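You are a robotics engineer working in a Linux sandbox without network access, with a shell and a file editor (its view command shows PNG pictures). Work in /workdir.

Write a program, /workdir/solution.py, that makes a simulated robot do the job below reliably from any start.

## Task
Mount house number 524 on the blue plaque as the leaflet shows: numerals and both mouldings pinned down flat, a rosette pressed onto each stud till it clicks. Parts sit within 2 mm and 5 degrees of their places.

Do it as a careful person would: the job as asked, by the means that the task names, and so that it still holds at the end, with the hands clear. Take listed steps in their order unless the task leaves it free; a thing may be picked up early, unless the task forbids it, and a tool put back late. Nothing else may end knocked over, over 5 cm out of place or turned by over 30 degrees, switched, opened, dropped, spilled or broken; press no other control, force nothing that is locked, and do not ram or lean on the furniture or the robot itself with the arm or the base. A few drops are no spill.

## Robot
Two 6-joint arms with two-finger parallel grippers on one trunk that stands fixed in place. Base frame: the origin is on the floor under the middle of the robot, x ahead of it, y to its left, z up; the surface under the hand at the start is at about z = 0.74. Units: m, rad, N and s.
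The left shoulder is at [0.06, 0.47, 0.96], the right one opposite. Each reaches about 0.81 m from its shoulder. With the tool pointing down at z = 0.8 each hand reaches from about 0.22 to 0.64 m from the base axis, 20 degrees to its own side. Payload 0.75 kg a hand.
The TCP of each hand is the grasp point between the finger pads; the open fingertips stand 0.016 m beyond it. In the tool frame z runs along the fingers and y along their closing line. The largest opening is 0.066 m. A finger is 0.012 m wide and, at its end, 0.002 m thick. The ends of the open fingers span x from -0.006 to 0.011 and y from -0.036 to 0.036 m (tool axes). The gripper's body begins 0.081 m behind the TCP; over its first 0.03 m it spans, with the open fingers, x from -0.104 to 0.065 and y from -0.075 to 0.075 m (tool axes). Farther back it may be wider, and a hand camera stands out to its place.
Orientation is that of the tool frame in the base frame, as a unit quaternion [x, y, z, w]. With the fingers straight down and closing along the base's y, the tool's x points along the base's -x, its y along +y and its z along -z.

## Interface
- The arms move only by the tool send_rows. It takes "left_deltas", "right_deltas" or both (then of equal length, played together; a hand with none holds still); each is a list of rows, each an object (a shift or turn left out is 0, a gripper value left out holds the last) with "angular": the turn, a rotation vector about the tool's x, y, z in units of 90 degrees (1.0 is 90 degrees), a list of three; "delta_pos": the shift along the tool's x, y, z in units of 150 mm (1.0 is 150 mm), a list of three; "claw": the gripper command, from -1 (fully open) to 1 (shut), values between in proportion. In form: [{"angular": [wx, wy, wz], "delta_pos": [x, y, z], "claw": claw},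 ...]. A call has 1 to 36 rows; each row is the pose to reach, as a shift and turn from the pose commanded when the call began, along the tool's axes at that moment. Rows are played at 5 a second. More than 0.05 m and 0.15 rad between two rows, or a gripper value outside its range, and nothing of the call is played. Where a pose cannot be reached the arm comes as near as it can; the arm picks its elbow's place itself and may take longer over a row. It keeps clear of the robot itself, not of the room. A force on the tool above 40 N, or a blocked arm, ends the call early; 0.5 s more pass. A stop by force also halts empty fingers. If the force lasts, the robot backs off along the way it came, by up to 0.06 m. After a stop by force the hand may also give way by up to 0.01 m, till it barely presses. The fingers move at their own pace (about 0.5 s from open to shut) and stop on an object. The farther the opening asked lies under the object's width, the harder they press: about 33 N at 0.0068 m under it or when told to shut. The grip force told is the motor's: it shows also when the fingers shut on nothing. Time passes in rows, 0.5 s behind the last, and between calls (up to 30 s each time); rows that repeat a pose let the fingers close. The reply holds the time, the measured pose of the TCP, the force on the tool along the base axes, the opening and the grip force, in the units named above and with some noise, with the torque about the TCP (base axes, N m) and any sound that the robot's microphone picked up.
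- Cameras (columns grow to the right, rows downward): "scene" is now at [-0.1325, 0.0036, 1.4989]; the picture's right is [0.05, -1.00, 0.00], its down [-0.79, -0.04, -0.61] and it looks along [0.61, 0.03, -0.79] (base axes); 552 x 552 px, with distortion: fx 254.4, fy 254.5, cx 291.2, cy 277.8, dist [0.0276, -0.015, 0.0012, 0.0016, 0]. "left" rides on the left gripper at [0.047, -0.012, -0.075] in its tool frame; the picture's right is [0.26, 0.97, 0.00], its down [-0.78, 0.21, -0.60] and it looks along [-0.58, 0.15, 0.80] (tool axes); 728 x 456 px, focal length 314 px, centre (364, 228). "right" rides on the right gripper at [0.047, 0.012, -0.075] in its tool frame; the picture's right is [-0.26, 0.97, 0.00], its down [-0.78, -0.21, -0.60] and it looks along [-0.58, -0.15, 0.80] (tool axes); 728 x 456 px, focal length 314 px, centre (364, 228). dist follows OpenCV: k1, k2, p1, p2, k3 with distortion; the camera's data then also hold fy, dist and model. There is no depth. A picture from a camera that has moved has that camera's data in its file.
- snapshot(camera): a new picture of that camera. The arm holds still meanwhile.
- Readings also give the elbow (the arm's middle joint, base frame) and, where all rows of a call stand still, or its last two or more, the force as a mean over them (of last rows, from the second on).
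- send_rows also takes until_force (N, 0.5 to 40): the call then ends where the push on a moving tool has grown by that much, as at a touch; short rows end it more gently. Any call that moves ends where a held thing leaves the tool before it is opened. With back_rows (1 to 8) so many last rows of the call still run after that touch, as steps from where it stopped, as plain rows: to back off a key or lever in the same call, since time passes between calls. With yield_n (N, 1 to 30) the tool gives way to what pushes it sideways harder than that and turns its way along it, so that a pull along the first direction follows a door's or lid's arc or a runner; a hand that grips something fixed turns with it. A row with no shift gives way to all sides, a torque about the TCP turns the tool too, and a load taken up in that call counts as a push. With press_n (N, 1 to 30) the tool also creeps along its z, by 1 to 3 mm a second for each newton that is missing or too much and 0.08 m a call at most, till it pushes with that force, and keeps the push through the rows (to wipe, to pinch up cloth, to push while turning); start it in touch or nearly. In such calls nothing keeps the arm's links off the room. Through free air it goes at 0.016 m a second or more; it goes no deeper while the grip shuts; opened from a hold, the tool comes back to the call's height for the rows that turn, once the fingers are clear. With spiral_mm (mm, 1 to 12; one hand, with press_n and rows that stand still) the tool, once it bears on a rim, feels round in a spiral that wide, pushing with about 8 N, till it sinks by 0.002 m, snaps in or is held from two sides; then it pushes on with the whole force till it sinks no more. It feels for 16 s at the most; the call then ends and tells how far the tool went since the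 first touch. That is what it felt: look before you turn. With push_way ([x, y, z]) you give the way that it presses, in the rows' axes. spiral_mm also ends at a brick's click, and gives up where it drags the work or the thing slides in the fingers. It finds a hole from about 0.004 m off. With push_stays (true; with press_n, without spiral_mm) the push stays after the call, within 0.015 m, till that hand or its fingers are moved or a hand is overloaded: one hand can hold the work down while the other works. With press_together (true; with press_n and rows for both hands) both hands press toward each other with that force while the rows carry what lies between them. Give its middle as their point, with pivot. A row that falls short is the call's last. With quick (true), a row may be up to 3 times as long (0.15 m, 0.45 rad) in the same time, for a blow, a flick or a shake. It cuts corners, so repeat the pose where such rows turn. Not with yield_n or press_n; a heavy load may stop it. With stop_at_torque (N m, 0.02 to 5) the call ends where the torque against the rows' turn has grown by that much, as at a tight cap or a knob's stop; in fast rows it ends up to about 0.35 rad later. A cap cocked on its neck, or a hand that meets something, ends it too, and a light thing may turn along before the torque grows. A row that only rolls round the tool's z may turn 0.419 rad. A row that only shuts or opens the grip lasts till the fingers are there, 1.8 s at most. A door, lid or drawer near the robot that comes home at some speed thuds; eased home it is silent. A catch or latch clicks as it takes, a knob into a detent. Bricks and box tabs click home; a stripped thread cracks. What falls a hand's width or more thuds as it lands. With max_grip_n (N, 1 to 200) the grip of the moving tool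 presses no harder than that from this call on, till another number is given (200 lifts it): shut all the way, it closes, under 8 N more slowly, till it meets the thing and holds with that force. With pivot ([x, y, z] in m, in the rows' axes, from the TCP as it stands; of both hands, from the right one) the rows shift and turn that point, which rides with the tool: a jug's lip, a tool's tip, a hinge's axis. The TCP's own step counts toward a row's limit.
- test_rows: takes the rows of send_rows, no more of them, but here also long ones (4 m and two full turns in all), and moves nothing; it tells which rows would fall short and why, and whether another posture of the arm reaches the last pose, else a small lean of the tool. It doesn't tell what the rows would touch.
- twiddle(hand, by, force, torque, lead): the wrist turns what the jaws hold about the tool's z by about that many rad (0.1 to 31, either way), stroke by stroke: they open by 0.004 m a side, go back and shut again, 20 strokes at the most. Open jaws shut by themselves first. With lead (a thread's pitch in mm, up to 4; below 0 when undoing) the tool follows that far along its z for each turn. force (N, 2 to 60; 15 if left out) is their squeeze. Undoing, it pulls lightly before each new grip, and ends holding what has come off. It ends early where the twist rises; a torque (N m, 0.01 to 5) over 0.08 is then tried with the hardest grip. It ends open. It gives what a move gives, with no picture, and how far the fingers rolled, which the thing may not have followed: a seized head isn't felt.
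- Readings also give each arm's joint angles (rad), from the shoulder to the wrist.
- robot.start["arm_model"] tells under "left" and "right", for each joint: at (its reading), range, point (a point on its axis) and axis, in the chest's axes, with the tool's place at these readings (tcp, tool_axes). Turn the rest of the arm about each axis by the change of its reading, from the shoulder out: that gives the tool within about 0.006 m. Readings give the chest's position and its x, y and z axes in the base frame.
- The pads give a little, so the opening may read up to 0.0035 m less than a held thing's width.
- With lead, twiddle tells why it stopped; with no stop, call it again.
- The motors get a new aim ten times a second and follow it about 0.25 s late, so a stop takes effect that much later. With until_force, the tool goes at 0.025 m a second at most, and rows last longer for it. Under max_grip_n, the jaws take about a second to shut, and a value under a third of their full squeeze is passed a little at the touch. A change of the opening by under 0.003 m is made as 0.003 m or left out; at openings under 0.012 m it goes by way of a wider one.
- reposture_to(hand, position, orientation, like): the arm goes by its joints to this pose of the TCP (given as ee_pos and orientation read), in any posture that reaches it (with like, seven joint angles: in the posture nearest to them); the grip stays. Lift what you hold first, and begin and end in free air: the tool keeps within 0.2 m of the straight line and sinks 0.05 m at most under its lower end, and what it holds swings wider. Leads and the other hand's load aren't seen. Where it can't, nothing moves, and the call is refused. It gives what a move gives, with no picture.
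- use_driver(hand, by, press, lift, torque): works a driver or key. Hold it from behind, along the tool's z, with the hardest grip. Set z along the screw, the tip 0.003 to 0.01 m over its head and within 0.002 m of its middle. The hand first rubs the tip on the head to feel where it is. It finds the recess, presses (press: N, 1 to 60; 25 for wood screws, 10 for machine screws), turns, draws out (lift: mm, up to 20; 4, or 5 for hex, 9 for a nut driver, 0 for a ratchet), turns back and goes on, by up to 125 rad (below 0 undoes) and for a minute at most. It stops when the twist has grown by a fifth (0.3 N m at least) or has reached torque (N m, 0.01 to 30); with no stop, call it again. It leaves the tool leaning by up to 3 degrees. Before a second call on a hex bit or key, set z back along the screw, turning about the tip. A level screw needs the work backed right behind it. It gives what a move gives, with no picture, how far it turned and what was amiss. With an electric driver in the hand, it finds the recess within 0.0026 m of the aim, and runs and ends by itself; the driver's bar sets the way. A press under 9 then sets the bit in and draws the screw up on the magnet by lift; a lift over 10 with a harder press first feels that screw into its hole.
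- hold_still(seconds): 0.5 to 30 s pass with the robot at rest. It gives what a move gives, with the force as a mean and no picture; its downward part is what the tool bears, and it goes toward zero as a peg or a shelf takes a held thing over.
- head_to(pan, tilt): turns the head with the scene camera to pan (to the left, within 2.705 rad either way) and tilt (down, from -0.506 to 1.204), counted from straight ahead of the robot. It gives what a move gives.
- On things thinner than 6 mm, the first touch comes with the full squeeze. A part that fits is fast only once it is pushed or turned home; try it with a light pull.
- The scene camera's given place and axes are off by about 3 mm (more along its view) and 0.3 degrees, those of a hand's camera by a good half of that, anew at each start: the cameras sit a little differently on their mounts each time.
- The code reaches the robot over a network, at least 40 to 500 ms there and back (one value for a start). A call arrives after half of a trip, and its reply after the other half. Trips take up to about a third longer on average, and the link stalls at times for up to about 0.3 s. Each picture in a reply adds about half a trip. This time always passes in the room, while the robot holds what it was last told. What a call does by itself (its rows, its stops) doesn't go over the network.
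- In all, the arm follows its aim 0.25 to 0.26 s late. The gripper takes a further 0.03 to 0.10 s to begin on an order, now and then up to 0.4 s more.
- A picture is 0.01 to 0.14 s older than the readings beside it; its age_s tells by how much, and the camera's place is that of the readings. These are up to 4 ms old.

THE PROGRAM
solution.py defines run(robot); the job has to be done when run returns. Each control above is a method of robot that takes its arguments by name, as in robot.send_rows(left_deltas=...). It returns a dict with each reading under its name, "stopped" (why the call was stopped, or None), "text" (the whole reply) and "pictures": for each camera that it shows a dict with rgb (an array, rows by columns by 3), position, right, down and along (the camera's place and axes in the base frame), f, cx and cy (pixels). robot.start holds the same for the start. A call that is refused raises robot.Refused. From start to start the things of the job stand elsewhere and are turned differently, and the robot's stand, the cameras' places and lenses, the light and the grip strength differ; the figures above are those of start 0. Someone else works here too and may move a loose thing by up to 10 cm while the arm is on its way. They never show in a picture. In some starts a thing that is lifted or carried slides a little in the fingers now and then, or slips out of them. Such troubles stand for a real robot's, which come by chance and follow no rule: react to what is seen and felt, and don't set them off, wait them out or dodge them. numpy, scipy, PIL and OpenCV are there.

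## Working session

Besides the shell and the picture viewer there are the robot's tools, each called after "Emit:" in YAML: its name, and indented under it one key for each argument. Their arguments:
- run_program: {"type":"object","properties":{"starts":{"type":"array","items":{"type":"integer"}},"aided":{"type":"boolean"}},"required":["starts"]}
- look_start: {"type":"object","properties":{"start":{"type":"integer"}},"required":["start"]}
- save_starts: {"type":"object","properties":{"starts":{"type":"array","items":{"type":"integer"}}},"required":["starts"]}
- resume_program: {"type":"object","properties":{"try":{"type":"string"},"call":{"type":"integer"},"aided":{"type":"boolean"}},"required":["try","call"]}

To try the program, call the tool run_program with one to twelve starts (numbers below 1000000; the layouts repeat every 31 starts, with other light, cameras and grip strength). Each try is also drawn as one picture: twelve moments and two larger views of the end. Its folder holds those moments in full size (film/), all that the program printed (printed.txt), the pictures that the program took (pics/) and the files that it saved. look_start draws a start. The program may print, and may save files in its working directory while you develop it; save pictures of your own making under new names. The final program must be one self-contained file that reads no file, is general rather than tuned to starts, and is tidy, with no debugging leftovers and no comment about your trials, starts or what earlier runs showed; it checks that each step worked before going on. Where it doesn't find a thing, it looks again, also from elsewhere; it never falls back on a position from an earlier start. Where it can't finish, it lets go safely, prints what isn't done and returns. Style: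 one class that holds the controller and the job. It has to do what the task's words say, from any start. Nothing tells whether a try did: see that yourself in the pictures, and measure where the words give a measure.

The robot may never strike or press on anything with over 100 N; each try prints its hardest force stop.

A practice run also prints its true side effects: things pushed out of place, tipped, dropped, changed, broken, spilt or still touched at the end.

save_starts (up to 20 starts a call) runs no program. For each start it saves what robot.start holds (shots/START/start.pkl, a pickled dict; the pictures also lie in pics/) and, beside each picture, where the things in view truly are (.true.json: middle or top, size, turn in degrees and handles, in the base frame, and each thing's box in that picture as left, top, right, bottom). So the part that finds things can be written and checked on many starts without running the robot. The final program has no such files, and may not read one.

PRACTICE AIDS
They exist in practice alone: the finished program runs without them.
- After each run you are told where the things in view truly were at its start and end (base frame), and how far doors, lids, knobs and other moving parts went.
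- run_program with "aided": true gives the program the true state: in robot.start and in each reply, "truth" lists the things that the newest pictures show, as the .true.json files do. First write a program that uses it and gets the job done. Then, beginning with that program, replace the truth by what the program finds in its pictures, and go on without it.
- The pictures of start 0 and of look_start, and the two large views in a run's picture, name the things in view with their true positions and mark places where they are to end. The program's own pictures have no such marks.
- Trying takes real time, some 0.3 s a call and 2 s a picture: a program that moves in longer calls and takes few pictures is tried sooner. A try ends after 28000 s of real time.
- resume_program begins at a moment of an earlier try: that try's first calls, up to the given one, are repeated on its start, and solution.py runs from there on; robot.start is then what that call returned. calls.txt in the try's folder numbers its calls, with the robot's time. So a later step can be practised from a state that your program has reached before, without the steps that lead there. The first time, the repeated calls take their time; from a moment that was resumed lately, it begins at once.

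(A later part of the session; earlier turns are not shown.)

```bash
cd /workdir; ls; cat mk.sh; wc -l src/*.py; cat src/a_head.py
```

```text
base_explore.py
build.sh
common.py
core.py
core_old.py
dev.py
expA.py
expB.py
expC.py
expD.py
expE.py
expF.py
expG.py
expH.py
expI.py
expJ.py
expK.py
expL.py
expM.py
expN.py
expO.py
m.png
main.py
mk.sh
pics
runs
shapes0.py
shots
solution.py
src
src_029
src_033
src_036
src_039
src_044
start0
tmp
#!/bin/bash
# mk.sh [final | extra files]
cd /workdir; cat src/a_head.py src/b_arm.py src/c_see.py src/d_job.py > main.py
if [ "$1" = final ]; then cp main.py solution.py; else cat main.py src/z_dev.py "$@" > solution.py; fi
python3 -c "import ast;ast.parse(open('solution.py').read())"; python3 -m pyflakes main.py 2>/dev/null
   296 src/a_head.py
   311 src/b_arm.py
   425 src/c_see.py
   783 src/d_job.py
    91 src/z_dev.py
  1906 total
"""Mounts house number 524 on the blue plaque: three numerals, two mouldings, four rosettes.

The arms read their own pose only roughly, so every reach ends on what the hand's camera sees. The plaque, whose
shape is known, also serves to learn each arm's errors. Where a place on it is out of easy reach, the plaque is first
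drawn nearer by one of its studs.
"""
from types import SimpleNamespace

import cv2
import numpy as np
from scipy import fft, ndimage
from scipy.spatial.transform import Rotation

MM = 1e-3
DEG = np.pi / 180


def pose(position=(0, 0, 0), turn=(0, 0, 0)):
    """Rigid pose from a position and a rotation vector or matrix."""
    out = np.eye(4)
    turn = np.array(turn, float)
    out[:3, :3] = turn if turn.ndim == 2 else cv2.Rodrigues(turn)[0]
    out[:3, 3] = position
    return out


def flat(x, y, z, yaw):
    """Level pose, or an array of them."""
    x, y, z, yaw = np.broadcast_arrays(x, y, z, yaw)
    out = np.tile(np.eye(4), x.shape + (1, 1))
    out[..., 0, 0] = out[..., 1, 1] = np.cos(yaw)
    out[..., 1, 0], out[..., 0, 1] = np.sin(yaw), -np.sin(yaw)
    out[..., :3, 3] = np.stack([x, y, z], -1)
    return out


def inverse(frame):
    return np.linalg.inv(frame)


def twist(frame):
    """Position and rotation vector of a pose, as six numbers."""
    return np.r_[frame[:3, 3], Rotation.from_matrix(frame[:3, :3]).as_rotvec()]


def adjoint(frame):
    """Turns a small motion given in a frame into the same motion given in its parent."""
    out = np.zeros((6, 6))
    out[:3, :3] = out[3:, 3:] = frame[:3, :3]
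    out[:3, 3:] = np.cross(frame[:3, 3], frame[:3, :3].T).T
    return out


def doubt(millimetres, degrees, frame=np.eye(4)):
    """Covariance of a pose whose shifts and turns are unsure by so much along the axes of a frame."""
    sizes = np.r_[np.ones(3) * millimetres * MM, np.ones(3) * degrees * DEG]
    return adjoint(frame) @ np.diag(sizes ** 2) @ adjoint(frame).T


def nudged(frame, step):
    return frame @ pose(step[:3], step[3:])


def raised(frame, height):
    return pose((0, 0, height)) @ frame


def heading(frame):
    return np.arctan2(frame[..., 1, 0], frame[..., 0, 0])


def carry(frame, points):
    """Points given in a frame, or in each of an array of frames, as its parent sees them."""
    if np.ndim(points) == 1:
        return frame[..., :3, :3] @ points + frame[..., :3, 3]
    return points @ np.swapaxes(frame[..., :3, :3], -1, -2) + frame[..., None, :3, 3]


def unit(vectors):
    return vectors / np.maximum(np.linalg.norm(vectors, axis=-1, keepdims=True), 1e-12)


def at_height(points, z):
    return np.c_[points, np.full(len(points), z)]


def wrap(angle):
    return (angle + np.pi) % (2 * np.pi) - np.pi


def circle(radius):
    angles = np.arange(0, 360, 15) * DEG
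    return radius * np.c_[np.cos(angles), np.sin(angles)]


def rectangle(half_length, half_width):
    return np.array([(-1, -1), (1, -1), (1, 1), (-1, 1)]) * (half_length, half_width)


def lathed(*profile):
    """Points on a round body with the given radii and heights in millimetres."""
    return np.vstack([at_height(circle(radius), z) for radius, z in profile]) * MM


def whiteness(rgb):
    return np.log(rgb.min(-1) + 12)


def darkness(rgb):
    return -np.log(rgb.max(-1) + 12)


def goldness(rgb):
    return np.log((rgb[..., 0] + 12) / (rgb[..., 2] + 12))


def blueness(rgb):
    return -goldness(rgb)


def deep_blue(rgb):
    """Blueness that is blind to the other colours and closes over mounted parts."""
    return ndimage.grey_closing(np.clip(blueness(rgb), 0, 0.45), 7)


def woodiness(rgb):
    """How much warmer a colour is than the table, which fills most of the picture. It closes over what lies in a tray."""
    gold = goldness(rgb)
    return ndimage.grey_closing(np.clip(gold - np.median(gold), 0.05, 0.35), 9)


def glare(rgb):
    return np.clip((rgb[..., 0] - 238) / 15, 0, 1)


def lustre(rgb, trust=1.0):
    """Goldness that is the same for all shades of the metal and does not fade in a highlight."""
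    return np.minimum(goldness(rgb) + 0.6 * trust * glare(rgb), 0.95)


def sheen(rgb):
    """Lustre along lines, in which a highlight does not count if the ground at the line's outer end glares as well."""
    return lustre(rgb, 1 - glare(rgb[:, -6:]).max(1, keepdims=True))


def deep_gold(rgb):
    """Goldness that is blind to wood against the table."""
    return np.clip(goldness(rgb), 0.6, 1.1)


def steeliness(rgb):
    """How much the greys along lines stand out from the colour at each line's outer end."""
    return np.linalg.norm(np.log((rgb + 12) / (rgb[:, -1:] + 12)), axis=-1) * np.clip(2.5 - 10 * np.abs(goldness(rgb)), 0, 1)


def shape(cue, outline=None, thick=0.0, solid=None, lines=None, spacing=1.5 * MM, blur=1.0, border=5 * MM, colour=None):
    """A thing as the cameras see it: an outline with a thickness, a convex solid or some straight edges.

    The cue falls across its edges; it is searched for by its colour.
    """
    return SimpleNamespace(cue=cue, colour=colour or cue, outline=outline, thick=thick, solid=solid, lines=lines,
                           spacing=spacing, blur=blur, border=border)


# The robot. Points of the hand are in the tool's frame.
JOINTS = [0, 1, 3, 4, 5, 6]
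STIFFNESS = np.array([45, 160, 170, 115, 115, 115])
PLAY = np.array([1.0, 15.3, 7.0, 1.5, 3.8, 2.2]) * 1e-3
SLIGHT = np.array([0.4, 0.6, 0.8, 2.0, 1.5, 2.0]) * 1e-3
TOUCH = 12.0
FULL_OPEN = 0.066
TIP = np.array([2.3, 0, 16.5]) * MM
WRIST = np.array([0, 0, -0.2])
PALM = at_height(rectangle(0.085, 0.075) - (0.02, 0), -0.081)
BLADE = np.array([(7.5, 0.5, 17.5), (8, 2.5, 17.5), (-2.2, 0.5, 17.6), (-2.2, 2, 17.6), (-30, 8, -60), (-30, 27, -60),
                  (13.8, 17.2, -14), (16, 27, -40), (19, 6, -38), (18, 8, -60)]) * MM
BLADE_EDGES = np.array([[(12.72, 14.36, -8), (8.25, 2.83, 16)], [(6, 0.49, 17.47), (-1.49, 0.49, 17.61)],
                        [(-4.07, 0.98, 12), (-17.32, 4.6, -25)]]) * MM
KNUCKLE = np.array([(x, y, z) for x, z in ((14, -37), (21, -39), (25.5, -44), (25, -51), (19, -58), (15, -66), (0, -66))
                    for y in (2.2 - 0.1 * z, 27)]) * MM
FINGER_BALLS = np.array([(2.5, 2, 14, 5.5), (1.5, 4, 6, 7.5), (0.5, 7, -4, 9.5), (-0.5, 10, -16, 14),
                         (-2, 14, -32, 19), (-5, 17, -55, 25)]) * MM
PALM_BALLS = np.array([(x, y, -115, 50) for x in (-65, -20, 25) for y in (-35, 35)] + [(47, 0, -80, 35), (0, 0, -190, 60)]) * MM
STAND_OFF = 0.07
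FINGERS_DOWN = pose(turn=np.diag([-1.0, 1, -1]))


def pointing(point, yaw, lean=0.0):
    """Tool pose with the fingertips at a point, closing across the yaw and leaning along it."""
    return flat(*point, yaw) @ pose(turn=(0, -lean, 0)) @ FINGERS_DOWN @ pose(-TIP)


# The table, and the plaque in its own frame: x to the right along its face, y up towards the hanger.
TABLE = 0.74
TABLE_FREE = (0.2, 0.73)
TRAY_FLOOR = TABLE + 4 * MM
CRUISE = TABLE + 0.07
FACE = TABLE + 18.9 * MM
BOARD = np.array([(s * (189.6 - 25.9 * (i % 2)), s * 21.8 * (i - 3)) for s in (1, -1) for i in range(7)]) * MM
HANGER = np.array([0, 77, -17]) * MM
RIM = at_height(np.vstack([BOARD, [(0, 0.09)], [(x, y) for x in np.linspace(-0.16, 0.16, 11) for y in (-0.066, 0.066)]]), 0)
RINGS = at_height(np.array([(-100, 51), (100, 51), (-100, -51), (100, -51), (-66, 29.85), (-66, -26),
                            (4, 29.7), (4, -26), (70.6, 29.85), (76.1, -26)]), 0.4) * MM
STUDS = at_height(rectangle(140, 46), 0) * MM
STUD_WIDTH = 8.4 * MM
DRAG_RADIUS = 0.175
PLAQUE = shape(blueness, BOARD, 18.4 * MM, spacing=4 * MM, blur=2.0, border=20 * MM, colour=deep_blue)
STUD = shape(goldness, solid=lathed((3.15, 5.5), (4.4, 3.3)), blur=2.0)
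TRAYS = {"left": shape(woodiness, rectangle(0.115, 0.12), border=25 * MM),
         "right": shape(woodiness, rectangle(0.115, 0.14), border=25 * MM)}


# The parts. Each has its origin in the middle of its top. Their sides mirror what is round them, so a part may
# show with or without them: that is its other shape. Marks on its underside tell how a fallen part lies.
THICK = 10 * MM
LEANS = np.array([-24, -16, -8, 0, 8, 16, 24, 32, 40]) * DEG


def grips(width, middle, depth, yaws, side=(0, 0, 0), leans=LEANS):
    """Tool poses in a part's frame, each with the part's width, that close on it from one side.

    The fingertips go so deep beyond a middle; leaning ones do so with their lower corner.
    """
    slants = [pointing(np.array([2 * np.sin(lean), 0, 4.8 * abs(np.sin(lean)) - depth]) * MM, 0, lean) for lean in leans]
    return [(flat(*np.multiply(middle, MM), yaw * DEG) @ pose(turn=np.multiply(side, DEG)) @ slant, width * MM)
            for yaw in yaws for slant in slants]


def make_part(usual_grips, other_grips, **traits):
    tools, widths = (np.array(column) for column in zip(*usual_grips, *other_grips))
    return SimpleNamespace(grips=tools, widths=widths, usual=np.arange(len(tools)) < len(usual_grips),
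                           from_above=tools[:, 2, 2] < -0.7, **traits)


def numeral(waists, pins, corners):
    """A numeral from the widths and middles of two places to grip it, its pins and its outline."""
    outline = np.reshape(corners, (-1, 2)) * MM
    across = [grips(width, (x, y, -5), 3.2, (-90, 90), (0, side, 0)) for side in (0, 180) for width, x, y in waists]
    by_faces = [grips(9.6, (0, waists[0][2], -5), -13, (-90, 90), (side, 0, 0)) for side in (-90, 90)]
    return make_part(
        across[0], sum(across[1:] + by_faces, []), hand="left", margins=(20 * MM, 20 * MM),
        shape=shape(whiteness, outline), other_shape=shape(whiteness, outline, THICK), marks=[],
        body=np.vstack([at_height(outline, z) for z in (0, -THICK)]), pins=at_height(np.array(pins), -20) * MM,
        turns=np.zeros(1), rest=TABLE + 24.5 * MM, attitudes=[(0, 0, 0)],
        loose=((3, 1.5, 3), (1.5, 5, 2.5)), rocking=(3, 2, 1), entry=10 * MM, snaps=False)


FIVE = numeral([(46, 0, -12), (38.5, 0, 26)], [(4, 29.85), (4, -26)], [
    (-21.2, -3.4), (-8.5, -5.6), (-6.4, -2.7), (-3.7, -1), (0.8, -0.6), (4.2, -2), (6.5, -4.9), (7.7, -9.1),
    (7.4, -13.7), (5.9, -17.3), (3.2, -19.7), (-0.3, -20.6), (-4.1, -20), (-6.9, -18.2), (-8.8, -15.1), (-9.5, -11.2),
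    (-23.7, -11.2), (-22.8, -18.7), (-19.8, -25.3), (-14.4, -30.5), (-7.4, -33.3), (1.4, -34.1), (8.2, -33.2),
    (14.7, -30), (19.7, -24.7), (22.7, -18.4), (23.7, -11.2), (23, -3.4), (20.6, 2.9), (16.3, 8.1), (10.7, 11.1),
    (4.7, 12), (-0.5, 11.4), (-4.8, 9.6), (-7.4, 7.6), (-6.7, 17.4), (19.5, 17.5), (19.5, 34), (-18.8, 34.1)])
TWO = numeral([(46, 0, 12), (46, 0, -26)], [(4, 29.7), (4, -26)], [
    (23.6, -34.2), (23.6, -17.6), (-1.2, -17.6), (4, -13.4), (9.8, -8.7), (15.9, -3.1), (19.6, 1.7), (22.2, 7.1),
    (23.1, 13.7), (22.3, 20.3), (19.3, 26.5), (14.2, 31), (7.9, 33.5), (1.2, 34.2), (-6.2, 33.6), (-12.8, 31.3),
    (-18, 27.4), (-21.7, 21.6), (-23.3, 15.3), (-23.4, 9.1), (-8.5, 9.2), (-8.4, 13.5), (-7, 17), (-4.6, 19.4),
    (-0.9, 20.3), (2.9, 19.7), (5.3, 17.6), (6.7, 14.3), (5.9, 10.1), (3.3, 6.5), (-2.3, 0.8), (-9.6, -6), (-16.6, -13),
    (-20.4, -18), (-22.6, -22.4), (-23.5, -27.1), (-23.6, -34.2)])
FOUR = numeral([(46, 0, -12.8), (30, 0.9, 21)], [(0.6, 29.85), (6.1, -26)], [
    (-11.7, 23.7), (-15.1, 13.5), (-19, 3.5), (-23.6, -5.9), (-23.5, -20.4), (1.8, -20.4), (1.8, -34.1), (16.3, -34.1),
    (16.3, -20.5), (23.6, -20.4), (23.5, -6.1), (16.3, -6), (16.3, 27.6), (9.8, 27.6), (8.1, 22), (5.2, 14.8),
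    (1.8, 7.7), (1.7, -5.9), (-12.9, -6), (-6.3, 4), (-1.4, 13), (2.3, 21.2), (4.7, 27.9), (6.1, 34.1), (-9, 34)])
BAR = np.array([(x, side * y, z) for x in np.linspace(-115, 115, 11) for side in (1, -1)
                for y, z in ((4.3, 0), (5.35, -0.45), (5.8, -1.5), (5.8, -10))]) * MM
MOULDING = make_part(
    grips(11.2, (0, 0, -5), 3.2, (0, 180)),
    sum((grips(9.6 if side % 180 else 11.2, (x, 0, -5), 3.2, (0, 180), (side, 0, 0))
         for side in (0, 90, 180, 270) for x in (-40, 0, 40) if side or x), []),
    hand="right", margins=(25 * MM, 9 * MM),
    shape=shape(sheen, rectangle(0.115, 0.006), solid=BAR, blur=2.0, border=8 * MM, colour=deep_gold),
    other_shape=shape(sheen, solid=BAR[BAR[:, 2] > -2 * MM], blur=2.0),
    marks=[shape(steeliness, solid=lathed((2, -10), (2, -20)) + (x, 0, 0), spacing=1 * MM) for x in (-0.1, 0.1)],
    body=BAR, pins=np.array([(-100, 0, -20), (100, 0, -20)]) * MM, turns=np.array([0, np.pi]), rest=TABLE + 24.5 * MM,
    attitudes=[(roll, 0, 0) for roll in (0, 90, 180, 270)],
    loose=((0.6, 0.5, 1), (0.3, 2, 0.4)), rocking=(0.3, 2, 1), entry=10 * MM, snaps=False)
NEAR_WALL = np.array([(x, y, z) for x in np.linspace(-240, 60, 6) for y in (6, 10) for z in (0, 25)]) * MM
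CAP = lathed((9.9, -12), (9.9, -3.4), (8, -1.06), (4, -0.4), (0.1, 0))
ROSETTE = make_part(
    grips(19, (0, 0, -7), 4, range(0, 360, 30), leans=LEANS[3:]),
    sum((grips(19, (0, 0, -7), 4, range(0, 360, 30), (0, side, 0), LEANS[3:]) for side in (90, 180, 270)), []),
    hand="right", margins=(25 * MM, 15 * MM),
    shape=shape(goldness, circle(0.0105), solid=CAP, spacing=1 * MM, blur=1.5, colour=deep_gold), other_shape=None,
    marks=[shape(darkness, solid=lathed((4.9, -12)), spacing=1 * MM)],
    body=CAP, pins=np.array([(0, 0, -12)]) * MM, turns=np.arange(0, 360, 30) * DEG, rest=TABLE + 16 * MM,
    attitudes=[(0, 0, 0), (180, 0, 0)] + list(at_height(circle(90)[::2], 0)),
    loose=((2, 0.7, 2), (0.5, 3, 0.5)), rocking=(0.5, 0.5, 1), entry=5.5 * MM, snaps=True)

# The leaflet's steps, in its order: name, part, and its place on the plaque in millimetres.
STEPS = [("numeral 5", FIVE, (-70, 0, 10.9)), ("numeral 2", TWO, (0, 0, 10.9)), ("numeral 4", FOUR, (70, 0, 10.9)),
         ("upper moulding", MOULDING, (0, 51, 10.9)), ("lower moulding", MOULDING, (0, -51, 10.9)),
         ("upper left rosette", ROSETTE, (-140, 46, 12)), ("upper right rosette", ROSETTE, (140, 46, 12)),
         ("lower left rosette", ROSETTE, (-140, -46, 12)), ("lower right rosette", ROSETTE, (140, -46, 12))]
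FEELERS = np.array([(0, 0), (0, 0), (0, 0), (1.5, 0), (-1.5, 0), (0, 1.5), (0, -1.5), (3, 0), (-3, 0)]) * MM
```

```bash
cd /workdir; cat src/b_arm.py
```

```text
class Mounter:
    """The controller and the job. A check that fails raises RuntimeError, and the step is begun anew."""

    def __init__(self, robot):
        self.robot = robot
        self.troubles = (RuntimeError, ValueError, cv2.error, robot.Refused)
        self.now = robot.start
        self.arms = {hand: self.describe_arm(hand) for hand in ("left", "right")}
        # Ten error terms for each arm, then the plaque's x, y and yaw, with their covariance.
        self.state = np.zeros(23)
        self.spread = np.diag(np.r_[[0.05] * 6, [0.03] * 4, [0.05] * 6, [0.03] * 4, 1, 1, 1] ** 2)
        self.steps = [SimpleNamespace(name=name, part=part, seat=pose(np.array(place) * MM), arm=self.arms[part.hand],
                                      delivered=False, done=False, found=None, last_seen=None, fallen=False, setbacks=0)
                      for name, part, place in STEPS]
        self.trays = {}
        self.missed_grips = []
        self.snapped = False

    # ------------------------------------------------------------------ kinematics

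    def describe_arm(self, hand):
        model, chest, picture = self.now["arm_model"][hand], np.array(self.now["chest position"]), self.now["pictures"][hand]
        arm = SimpleNamespace(
            hand=hand, at=np.array(model["at"])[JOINTS], limits=np.array(model["range"])[JOINTS],
            points=np.array(model["point"])[JOINTS] + chest, axes=unit(np.array(model["axis"])[JOINTS]),
            home=pose(model["tcp"] + chest, Rotation.from_matrix(np.array(model["tool_axes"]).T).as_matrix()),
            slot=slice(0, 10) if hand == "left" else slice(10, 20), play=PLAY.copy(), bias=np.zeros(6),
            first_picture=picture, load=None, parked=False, aloft=False, in_step=False, calibrated=False)
        arm.shoulder = arm.points[1]
        arm.command = arm.at.copy()
        arm.mount = arm.told_mount = inverse(self.read_tool(arm)) @ self.told_camera(picture)
        return arm

    def partner(self, arm):
        return self.arms["right" if arm.hand == "left" else "left"]

    @staticmethod
    def forward(arm, q):
        """Tool pose and Jacobian for joint angles."""
        frame, axes, points = np.eye(4), np.empty((6, 3)), np.empty((6, 3))
        for i in range(6):
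            axes[i], points[i] = frame[:3, :3] @ arm.axes[i], carry(frame, arm.points[i])
            joint = pose(turn=arm.axes[i] * (q[i] - arm.at[i]))
            joint[:3, 3] = arm.points[i] - joint[:3, :3] @ arm.points[i]
            frame = frame @ joint
        frame = frame @ arm.home
        return frame, np.vstack([np.cross(axes, frame[:3, 3] - points).T, axes.T])

    @staticmethod
    def pose_error(goal, frame):
        return np.r_[goal[:3, 3] - frame[:3, 3], twist(goal @ inverse(frame))[3:]]

    @staticmethod
    def rough_joints(arm, tools):
        """Joint angles for tool poses in closed form, with the elbow up and the wrist bent forwards."""
        wrist = carry(tools, WRIST) - arm.shoulder
        reach, azimuth = np.linalg.norm(wrist, axis=-1), np.arctan2(wrist[..., 1], wrist[..., 0])
        rise, fold = np.arcsin(wrist[..., 2] / reach), np.arccos(np.minimum(reach / 0.606, 1))
        dip = Rotation.from_rotvec(np.outer(fold - rise, (0, 1, 0))).as_matrix().reshape(*np.shape(rise), 3, 3)
        turn = np.swapaxes(flat(0, 0, 0, azimuth)[..., :3, :3] @ dip, -1, -2) @ tools[..., :3, :3]
        side = np.sign(arm.axes[0, 2])
        return np.stack([side * azimuth, 1.373 - rise - fold, 2 * fold + 0.198,
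                         side * np.arctan2(turn[..., 1, 2], -turn[..., 2, 2]), np.arccos(np.clip(turn[..., 0, 2], -1, 1)),
                         side * np.arctan2(turn[..., 0, 1], -turn[..., 0, 0])], -1)

    def solve(self, arm, goal, q):
        """Joint angles near q that put the tool at the goal, or None."""
        q = np.array(q, float)
        for _ in range(40):
            frame, jacobian = self.forward(arm, q)
            error = self.pose_error(goal, frame)
            if np.abs(error).max() < 1e-6:
                return q
            step = np.linalg.solve(jacobian.T @ jacobian + 1e-6 * np.eye(6), jacobian.T @ error)
            q += step * min(1, 0.4 / np.abs(step).max())
        return None

    def bend(self, arm, q, state=None):
        """How far the true joint angles lie from the ones that are read: offsets, and sag under gravity."""
        terms = (self.state if state is None else state)[arm.slot]
        frame, jacobian = self.forward(arm, q)
        lever = jacobian[2] - 0.12 * np.cross(jacobian[3:].T, frame[:3, 2])[:, 2]
        return terms[:6] + np.r_[0, terms[6:], 0] * lever

    def true_tool(self, arm, q=None, state=None):
        q = self.joints(arm) if q is None else q
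        return self.forward(arm, q + self.bend(arm, q, state))[0]

    def read_tool(self, arm):
        turn = Rotation.from_quat(self.now[arm.hand + "_orientation"]).as_matrix()
        return pose(self.now[arm.hand + "_ee_pos"], turn)

    def joints(self, arm):
        """The joint readings, sharpened by the finer reading of the tool's place."""
        q = np.array(self.now[arm.hand + "_joint angles"])[JOINTS]
        frame, jacobian = self.forward(arm, q)
        weighted = jacobian.T / np.r_[[1e-4] * 3, [8e-4] * 3] ** 2
        miss = self.pose_error(self.read_tool(arm), frame)
        return q + np.linalg.solve(weighted @ jacobian + np.eye(6) / 6e-4 ** 2, weighted @ miss)

    def gap(self, arm):
        return self.now[arm.hand + "_finger_gap"]

    def push(self, arm):
        return self.now[arm.hand + "_contact_force"][2]

    @staticmethod
    def distance(arm, frames):
        """How far from an arm's shoulder poses lie over the table."""
        return np.linalg.norm(frames[..., :2, 3] - arm.shoulder[:2], axis=-1)

    def posture(self, arm, goal, near=None):
        """Joint readings at which the tool is truly at the goal, or None if that is out of reach."""
        if not 0.2 < np.linalg.norm(carry(goal, WRIST) - arm.shoulder) < 0.602:
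            return None
        q = self.solve(arm, goal, self.rough_joints(arm, goal) if near is None else near + self.bend(arm, near))
        if q is None:
            return None
        q -= self.bend(arm, q - self.bend(arm, q))
        if near is None:
            q[5] = wrap(q[5])
        inside = np.all(q > arm.limits[:, 0] + 0.03) and np.all(q < arm.limits[:, 1] - 0.03)
        return q if inside and q[2] > 0.15 else None

    @staticmethod
    def strain(arm, tools):
        """How awkward tool poses are for an arm: near 0 is easy, infinite is not to be tried."""
        wrist = carry(tools, WRIST) - arm.shoulder
        reach, ahead = np.linalg.norm(wrist, axis=-1), wrist[..., 0] + arm.shoulder[0]
        roll = np.abs(wrap(np.arctan2(wrist[..., 1], wrist[..., 0]) - heading(tools) + np.pi))
        lean = np.arccos(np.clip(-tools[..., 2, 2], -1, 1))
        palm, off_base = carry(tools, PALM), tools[..., 0, 3] - 0.035 * np.abs(tools[..., 0, 1]) - TABLE_FREE[0]
        excess = ((reach - 0.55) / 0.035, (0.43 - reach) / 0.06, (0.26 - ahead) / 0.04, lean / 0.35, roll / 5,
                  (palm[..., 0].max(-1) - TABLE_FREE[1]) / 0.02, (0.03 - off_base) / 0.02)
        allowed = (reach < 0.587) & (ahead > 0.2) & (roll < 2.75) & (off_base > 0.005) & (palm[..., 2].min(-1) > TABLE + 0.035)
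        return np.where(allowed, sum(np.maximum(each, 0) ** 2 for each in excess), np.inf)

    def strain_aloft(self, arm, tools):
        """The same for poses in free air, in which the tool may point any way."""
        wrist = carry(tools, WRIST)
        forearm_roll, bend, roll = np.abs(np.moveaxis(self.rough_joints(arm, tools)[..., 3:], -1, 0))
        reach = np.linalg.norm(wrist - arm.shoulder, axis=-1)
        excess = ((reach - 0.52) / 0.03, (0.42 - reach) / 0.06, (0.28 - wrist[..., 0]) / 0.04,
                  (0.9 - bend) / 0.25, (bend - 1.6) / 0.25, forearm_roll / 1.3, roll / 2.5)
        allowed = ((reach < 0.57) & (wrist[..., 0] > 0.23) & (wrist[..., 1] * np.sign(arm.shoulder[1]) > 0.02)
                   & (forearm_roll < 2.4) & (roll < 2.7) & (carry(tools, PALM_BALLS[:, :3])[..., 2].min(-1) > TABLE + 0.12))
        return np.where(allowed, sum(np.maximum(each, 0) ** 2 for each in excess), np.inf)

    # ------------------------------------------------------------------ motion

    def droop(self, arm, q):
        """The middle of the band in which friction holds each joint, as reading less command."""
        return arm.bias - np.array([0, 0.041, 0.029, 0, 0, 0]) * self.forward(arm, q)[1][2]

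    def rows_needed(self, arm, start, end):
        step = self.pose_error(self.forward(arm, end)[0], self.forward(arm, start)[0])
        return 1 + int(max(np.linalg.norm(step[:3]) / 0.04, np.linalg.norm(step[3:]) / 0.13))

    def send(self, arm, commands, opening=None):
        """Plays joint commands as rows, with more rows put in where a step is too long for one."""
        arm.parked = False
        legs = zip([arm.command, *commands[:-1]], commands)
        commands = [q for start, end in legs for q in np.linspace(start, end, self.rows_needed(arm, start, end) + 1)[1:]]
        for first in range(0, len(commands), 26):
            origin, rows = inverse(self.forward(arm, arm.command)[0]), []
            for q in commands[first:first + 26]:
                step = twist(origin @ self.forward(arm, q)[0])
                rows.append({"delta_pos": (step[:3] / 0.15).tolist(), "angular": (step[3:] / (np.pi / 2)).tolist()})
                if opening is not None:
                    rows[-1]["claw"] = float(np.clip(1 - 2 * opening / FULL_OPEN, -1, 1))
            self.now = self.robot.send_rows(**{arm.hand + "_deltas": rows})
            arm.command = np.array(q)
            heard = " ".join(line for line in self.now["text"].splitlines() if line.startswith("heard"))
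            self.snapped = (self.snapped or "snap" in heard) and "pop" not in heard
            if self.now["stopped"] or "out of reach" in self.now["text"]:
                arm.command, arm.in_step = self.joints(arm), False
                raise RuntimeError(self.now["stopped"] or "a row was out of reach")

    def get_in_step(self, arm):
        """Gives the arm an absolute command, from which its rows can count again."""
        q = self.joints(arm)
        arm.command, arm.in_step = q - self.droop(arm, q), True
        frame = self.forward(arm, arm.command)[0]
        self.now = self.robot.reposture_to(
            hand=arm.hand, position=frame[:3, 3].tolist(), orientation=Rotation.from_matrix(frame[:3, :3]).as_quat().tolist(),
            like=list(self.now[arm.hand + "_joint angles"]))

    def follow(self, arm, path, ease=False, learn=False, opening=None, force=0.0):
        """Leads the joints along a path, each command ahead by the joint's play, and learns that play from where they stop.

        With a force, the soft joints are also strained so that the tool bears straight down.
        """
        start = last = self.joints(arm)
        way, commands = np.zeros(6), []
        if ease:
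            way = np.sign(path[-1] - start) * (np.abs(path[-1] - start) > SLIGHT)
            commands.append((arm.command + start - self.droop(arm, start) + way * arm.play) / 2)
        for q in path:
            going = np.abs(q - last) > SLIGHT
            way, last = np.where(going, np.sign(q - last), way), np.where(going, q, last)
            commands.append(q - self.droop(arm, q) + way * arm.play)
        strain = force * self.forward(arm, start)[1][2] / STIFFNESS
        if force:
            commands.insert(0, (arm.command + commands[0] + strain) / 2)
        self.send(arm, np.array(commands + commands[-1:]) - strain, opening)
        if learn:
            miss = np.clip(path[-1] - self.joints(arm), -0.008, 0.008) * np.abs(way)
            arm.bias -= 0.15 * miss
            arm.play = np.maximum(arm.play + 0.06 * way * miss, 0)

    def route(self, arm, q, goal, stride):
        """Joint angles that take the wrist straight to a goal and turn the tool about the upright, so that a load stays level."""
        end = self.posture(arm, goal)
        if end is None:
            raise RuntimeError("out of reach")
        start = self.true_tool(arm, q)
        by_joints = np.sign(arm.axes[0, 2]) * ((end - q)[0] - (end - q)[5])
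        swing = by_joints + wrap(heading(goal) - heading(start) - by_joints)
        rest = twist(inverse(start) @ flat(0, 0, 0, -swing) @ goal)[3:]
        wrist = carry(start, WRIST)
        shift = carry(goal, WRIST) - wrist
        length = max(np.linalg.norm(shift), np.linalg.norm(goal[:3, 3] - start[:3, 3]))
        count = int(np.ceil(max(length / stride, np.hypot(swing, np.linalg.norm(rest)) / 0.1, 1)))
        path = []
        for share in np.arange(1, count + 1) / count:
            frame = flat(0, 0, 0, share * swing) @ start @ pose(turn=share * rest)
            frame[:3, 3] += wrist + share * shift - carry(frame, WRIST)
            frame[2, 3] = start[2, 3] + share * (goal[2, 3] - start[2, 3])
            path.append(self.posture(arm, frame, path[-1] if path else q))
            if path[-1] is None:
                count = int(np.ceil(max(np.abs(end - q).sum() / 0.08, count)))
                return list(np.linspace(q, end, count + 1)[1:])
        return path

    def move(self, arm, *goals, stride=0.025, **manner):
        """Takes the tool through true poses."""
        path = [self.joints(arm)]
        for goal in goals:
            path += self.route(arm, path[-1], goal, stride)
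        self.follow(arm, path[1:], **manner)

    def creep(self, arm, goal, learn=True):
        """A short, slow move, which the sticky joints follow best."""
        self.move(arm, goal, stride=2.5 * MM, ease=True, learn=learn)

    def sink_to(self, arm, goal):
        """Where friction has stopped the tool above a pose, asks the joints for more than is missing."""
        if self.true_tool(arm)[2, 3] > goal[2, 3] + 1.5 * MM and self.push(arm) < TOUCH:
            q = self.joints(arm)
            self.follow(arm, [q + 1.6 * (self.route(arm, q, goal, 1.0)[-1] - q)], ease=True)

    def relax(self, arm):
        """Takes the tension out of the arm where it stands."""
        self.follow(arm, [self.joints(arm)])

    def set_fingers(self, arm, opening):
        self.send(arm, [arm.command] * 4, opening)

    @staticmethod
    def tip_height(tool):
        return carry(tool, TIP)[2]

    def glide(self, arm, goal, stride=0.06, **manner):
        """Takes the tool to a true pose in free air, with each joint going its shortest way in steps of so many radians."""
        start, end = self.joints(arm), self.posture(arm, goal)
        if end is None:
            raise RuntimeError("out of reach")
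        self.follow(arm, list(np.linspace(start, end, 2 + int(np.abs(end - start).max() / stride))[1:]), **manner)

    def rise(self, arm):
        """Lifts the hand straight up to cruising height, slowly at first. From beside the other hand, it backs away instead."""
        here = self.true_tool(arm)
        missing = CRUISE - self.tip_height(here)
        if arm.aloft:
            if np.linalg.norm((here - self.true_tool(self.partner(arm)))[:3, 3]) < 0.14:
                self.glide(arm, here @ pose((0, 0, -STAND_OFF)), 0.02, ease=True)
            self.glide(arm, self.parking(arm))
            arm.aloft = False
        elif missing > 0.012:
            start = self.joints(arm)
            try:
                path = self.route(arm, start, raised(here, min(missing, 0.018)), 0.004)
                path += self.route(arm, path[-1], raised(here, missing), 0.015)
            except RuntimeError:
                path = list(np.linspace(start, start - [0, missing / 0.5, 0, 0, 0, 0], 8)[1:])
            self.follow(arm, path, ease=True)
        q = self.joints(arm)
        if not arm.in_step or np.any(np.abs(q - arm.command - self.droop(arm, q)) > arm.play + 0.025):
            self.get_in_step(arm)

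    def travel(self, arm, goal):
        """Goes to a pose at cruising height or above, with the other arm out of the way."""
        self.park(self.partner(arm))
        self.fly(arm, goal)

    def fly(self, arm, goal):
        self.rise(arm)
        above = raised(goal, max(CRUISE - self.tip_height(goal), 0))
        self.move(arm, above, opening=None if arm.load else FULL_OPEN)
        if above[2, 3] > goal[2, 3] + 2 * MM:
            self.move(arm, goal, stride=0.006, ease=True, learn=True)

    @staticmethod
    def parking(arm):
        return pointing((0.38, 1.15 * arm.shoulder[1], TABLE + (0.11 if arm.load else 0.17)), 0)

    def park(self, arm):
        if not arm.parked:
            self.fly(arm, self.parking(arm))
            arm.parked = True
```

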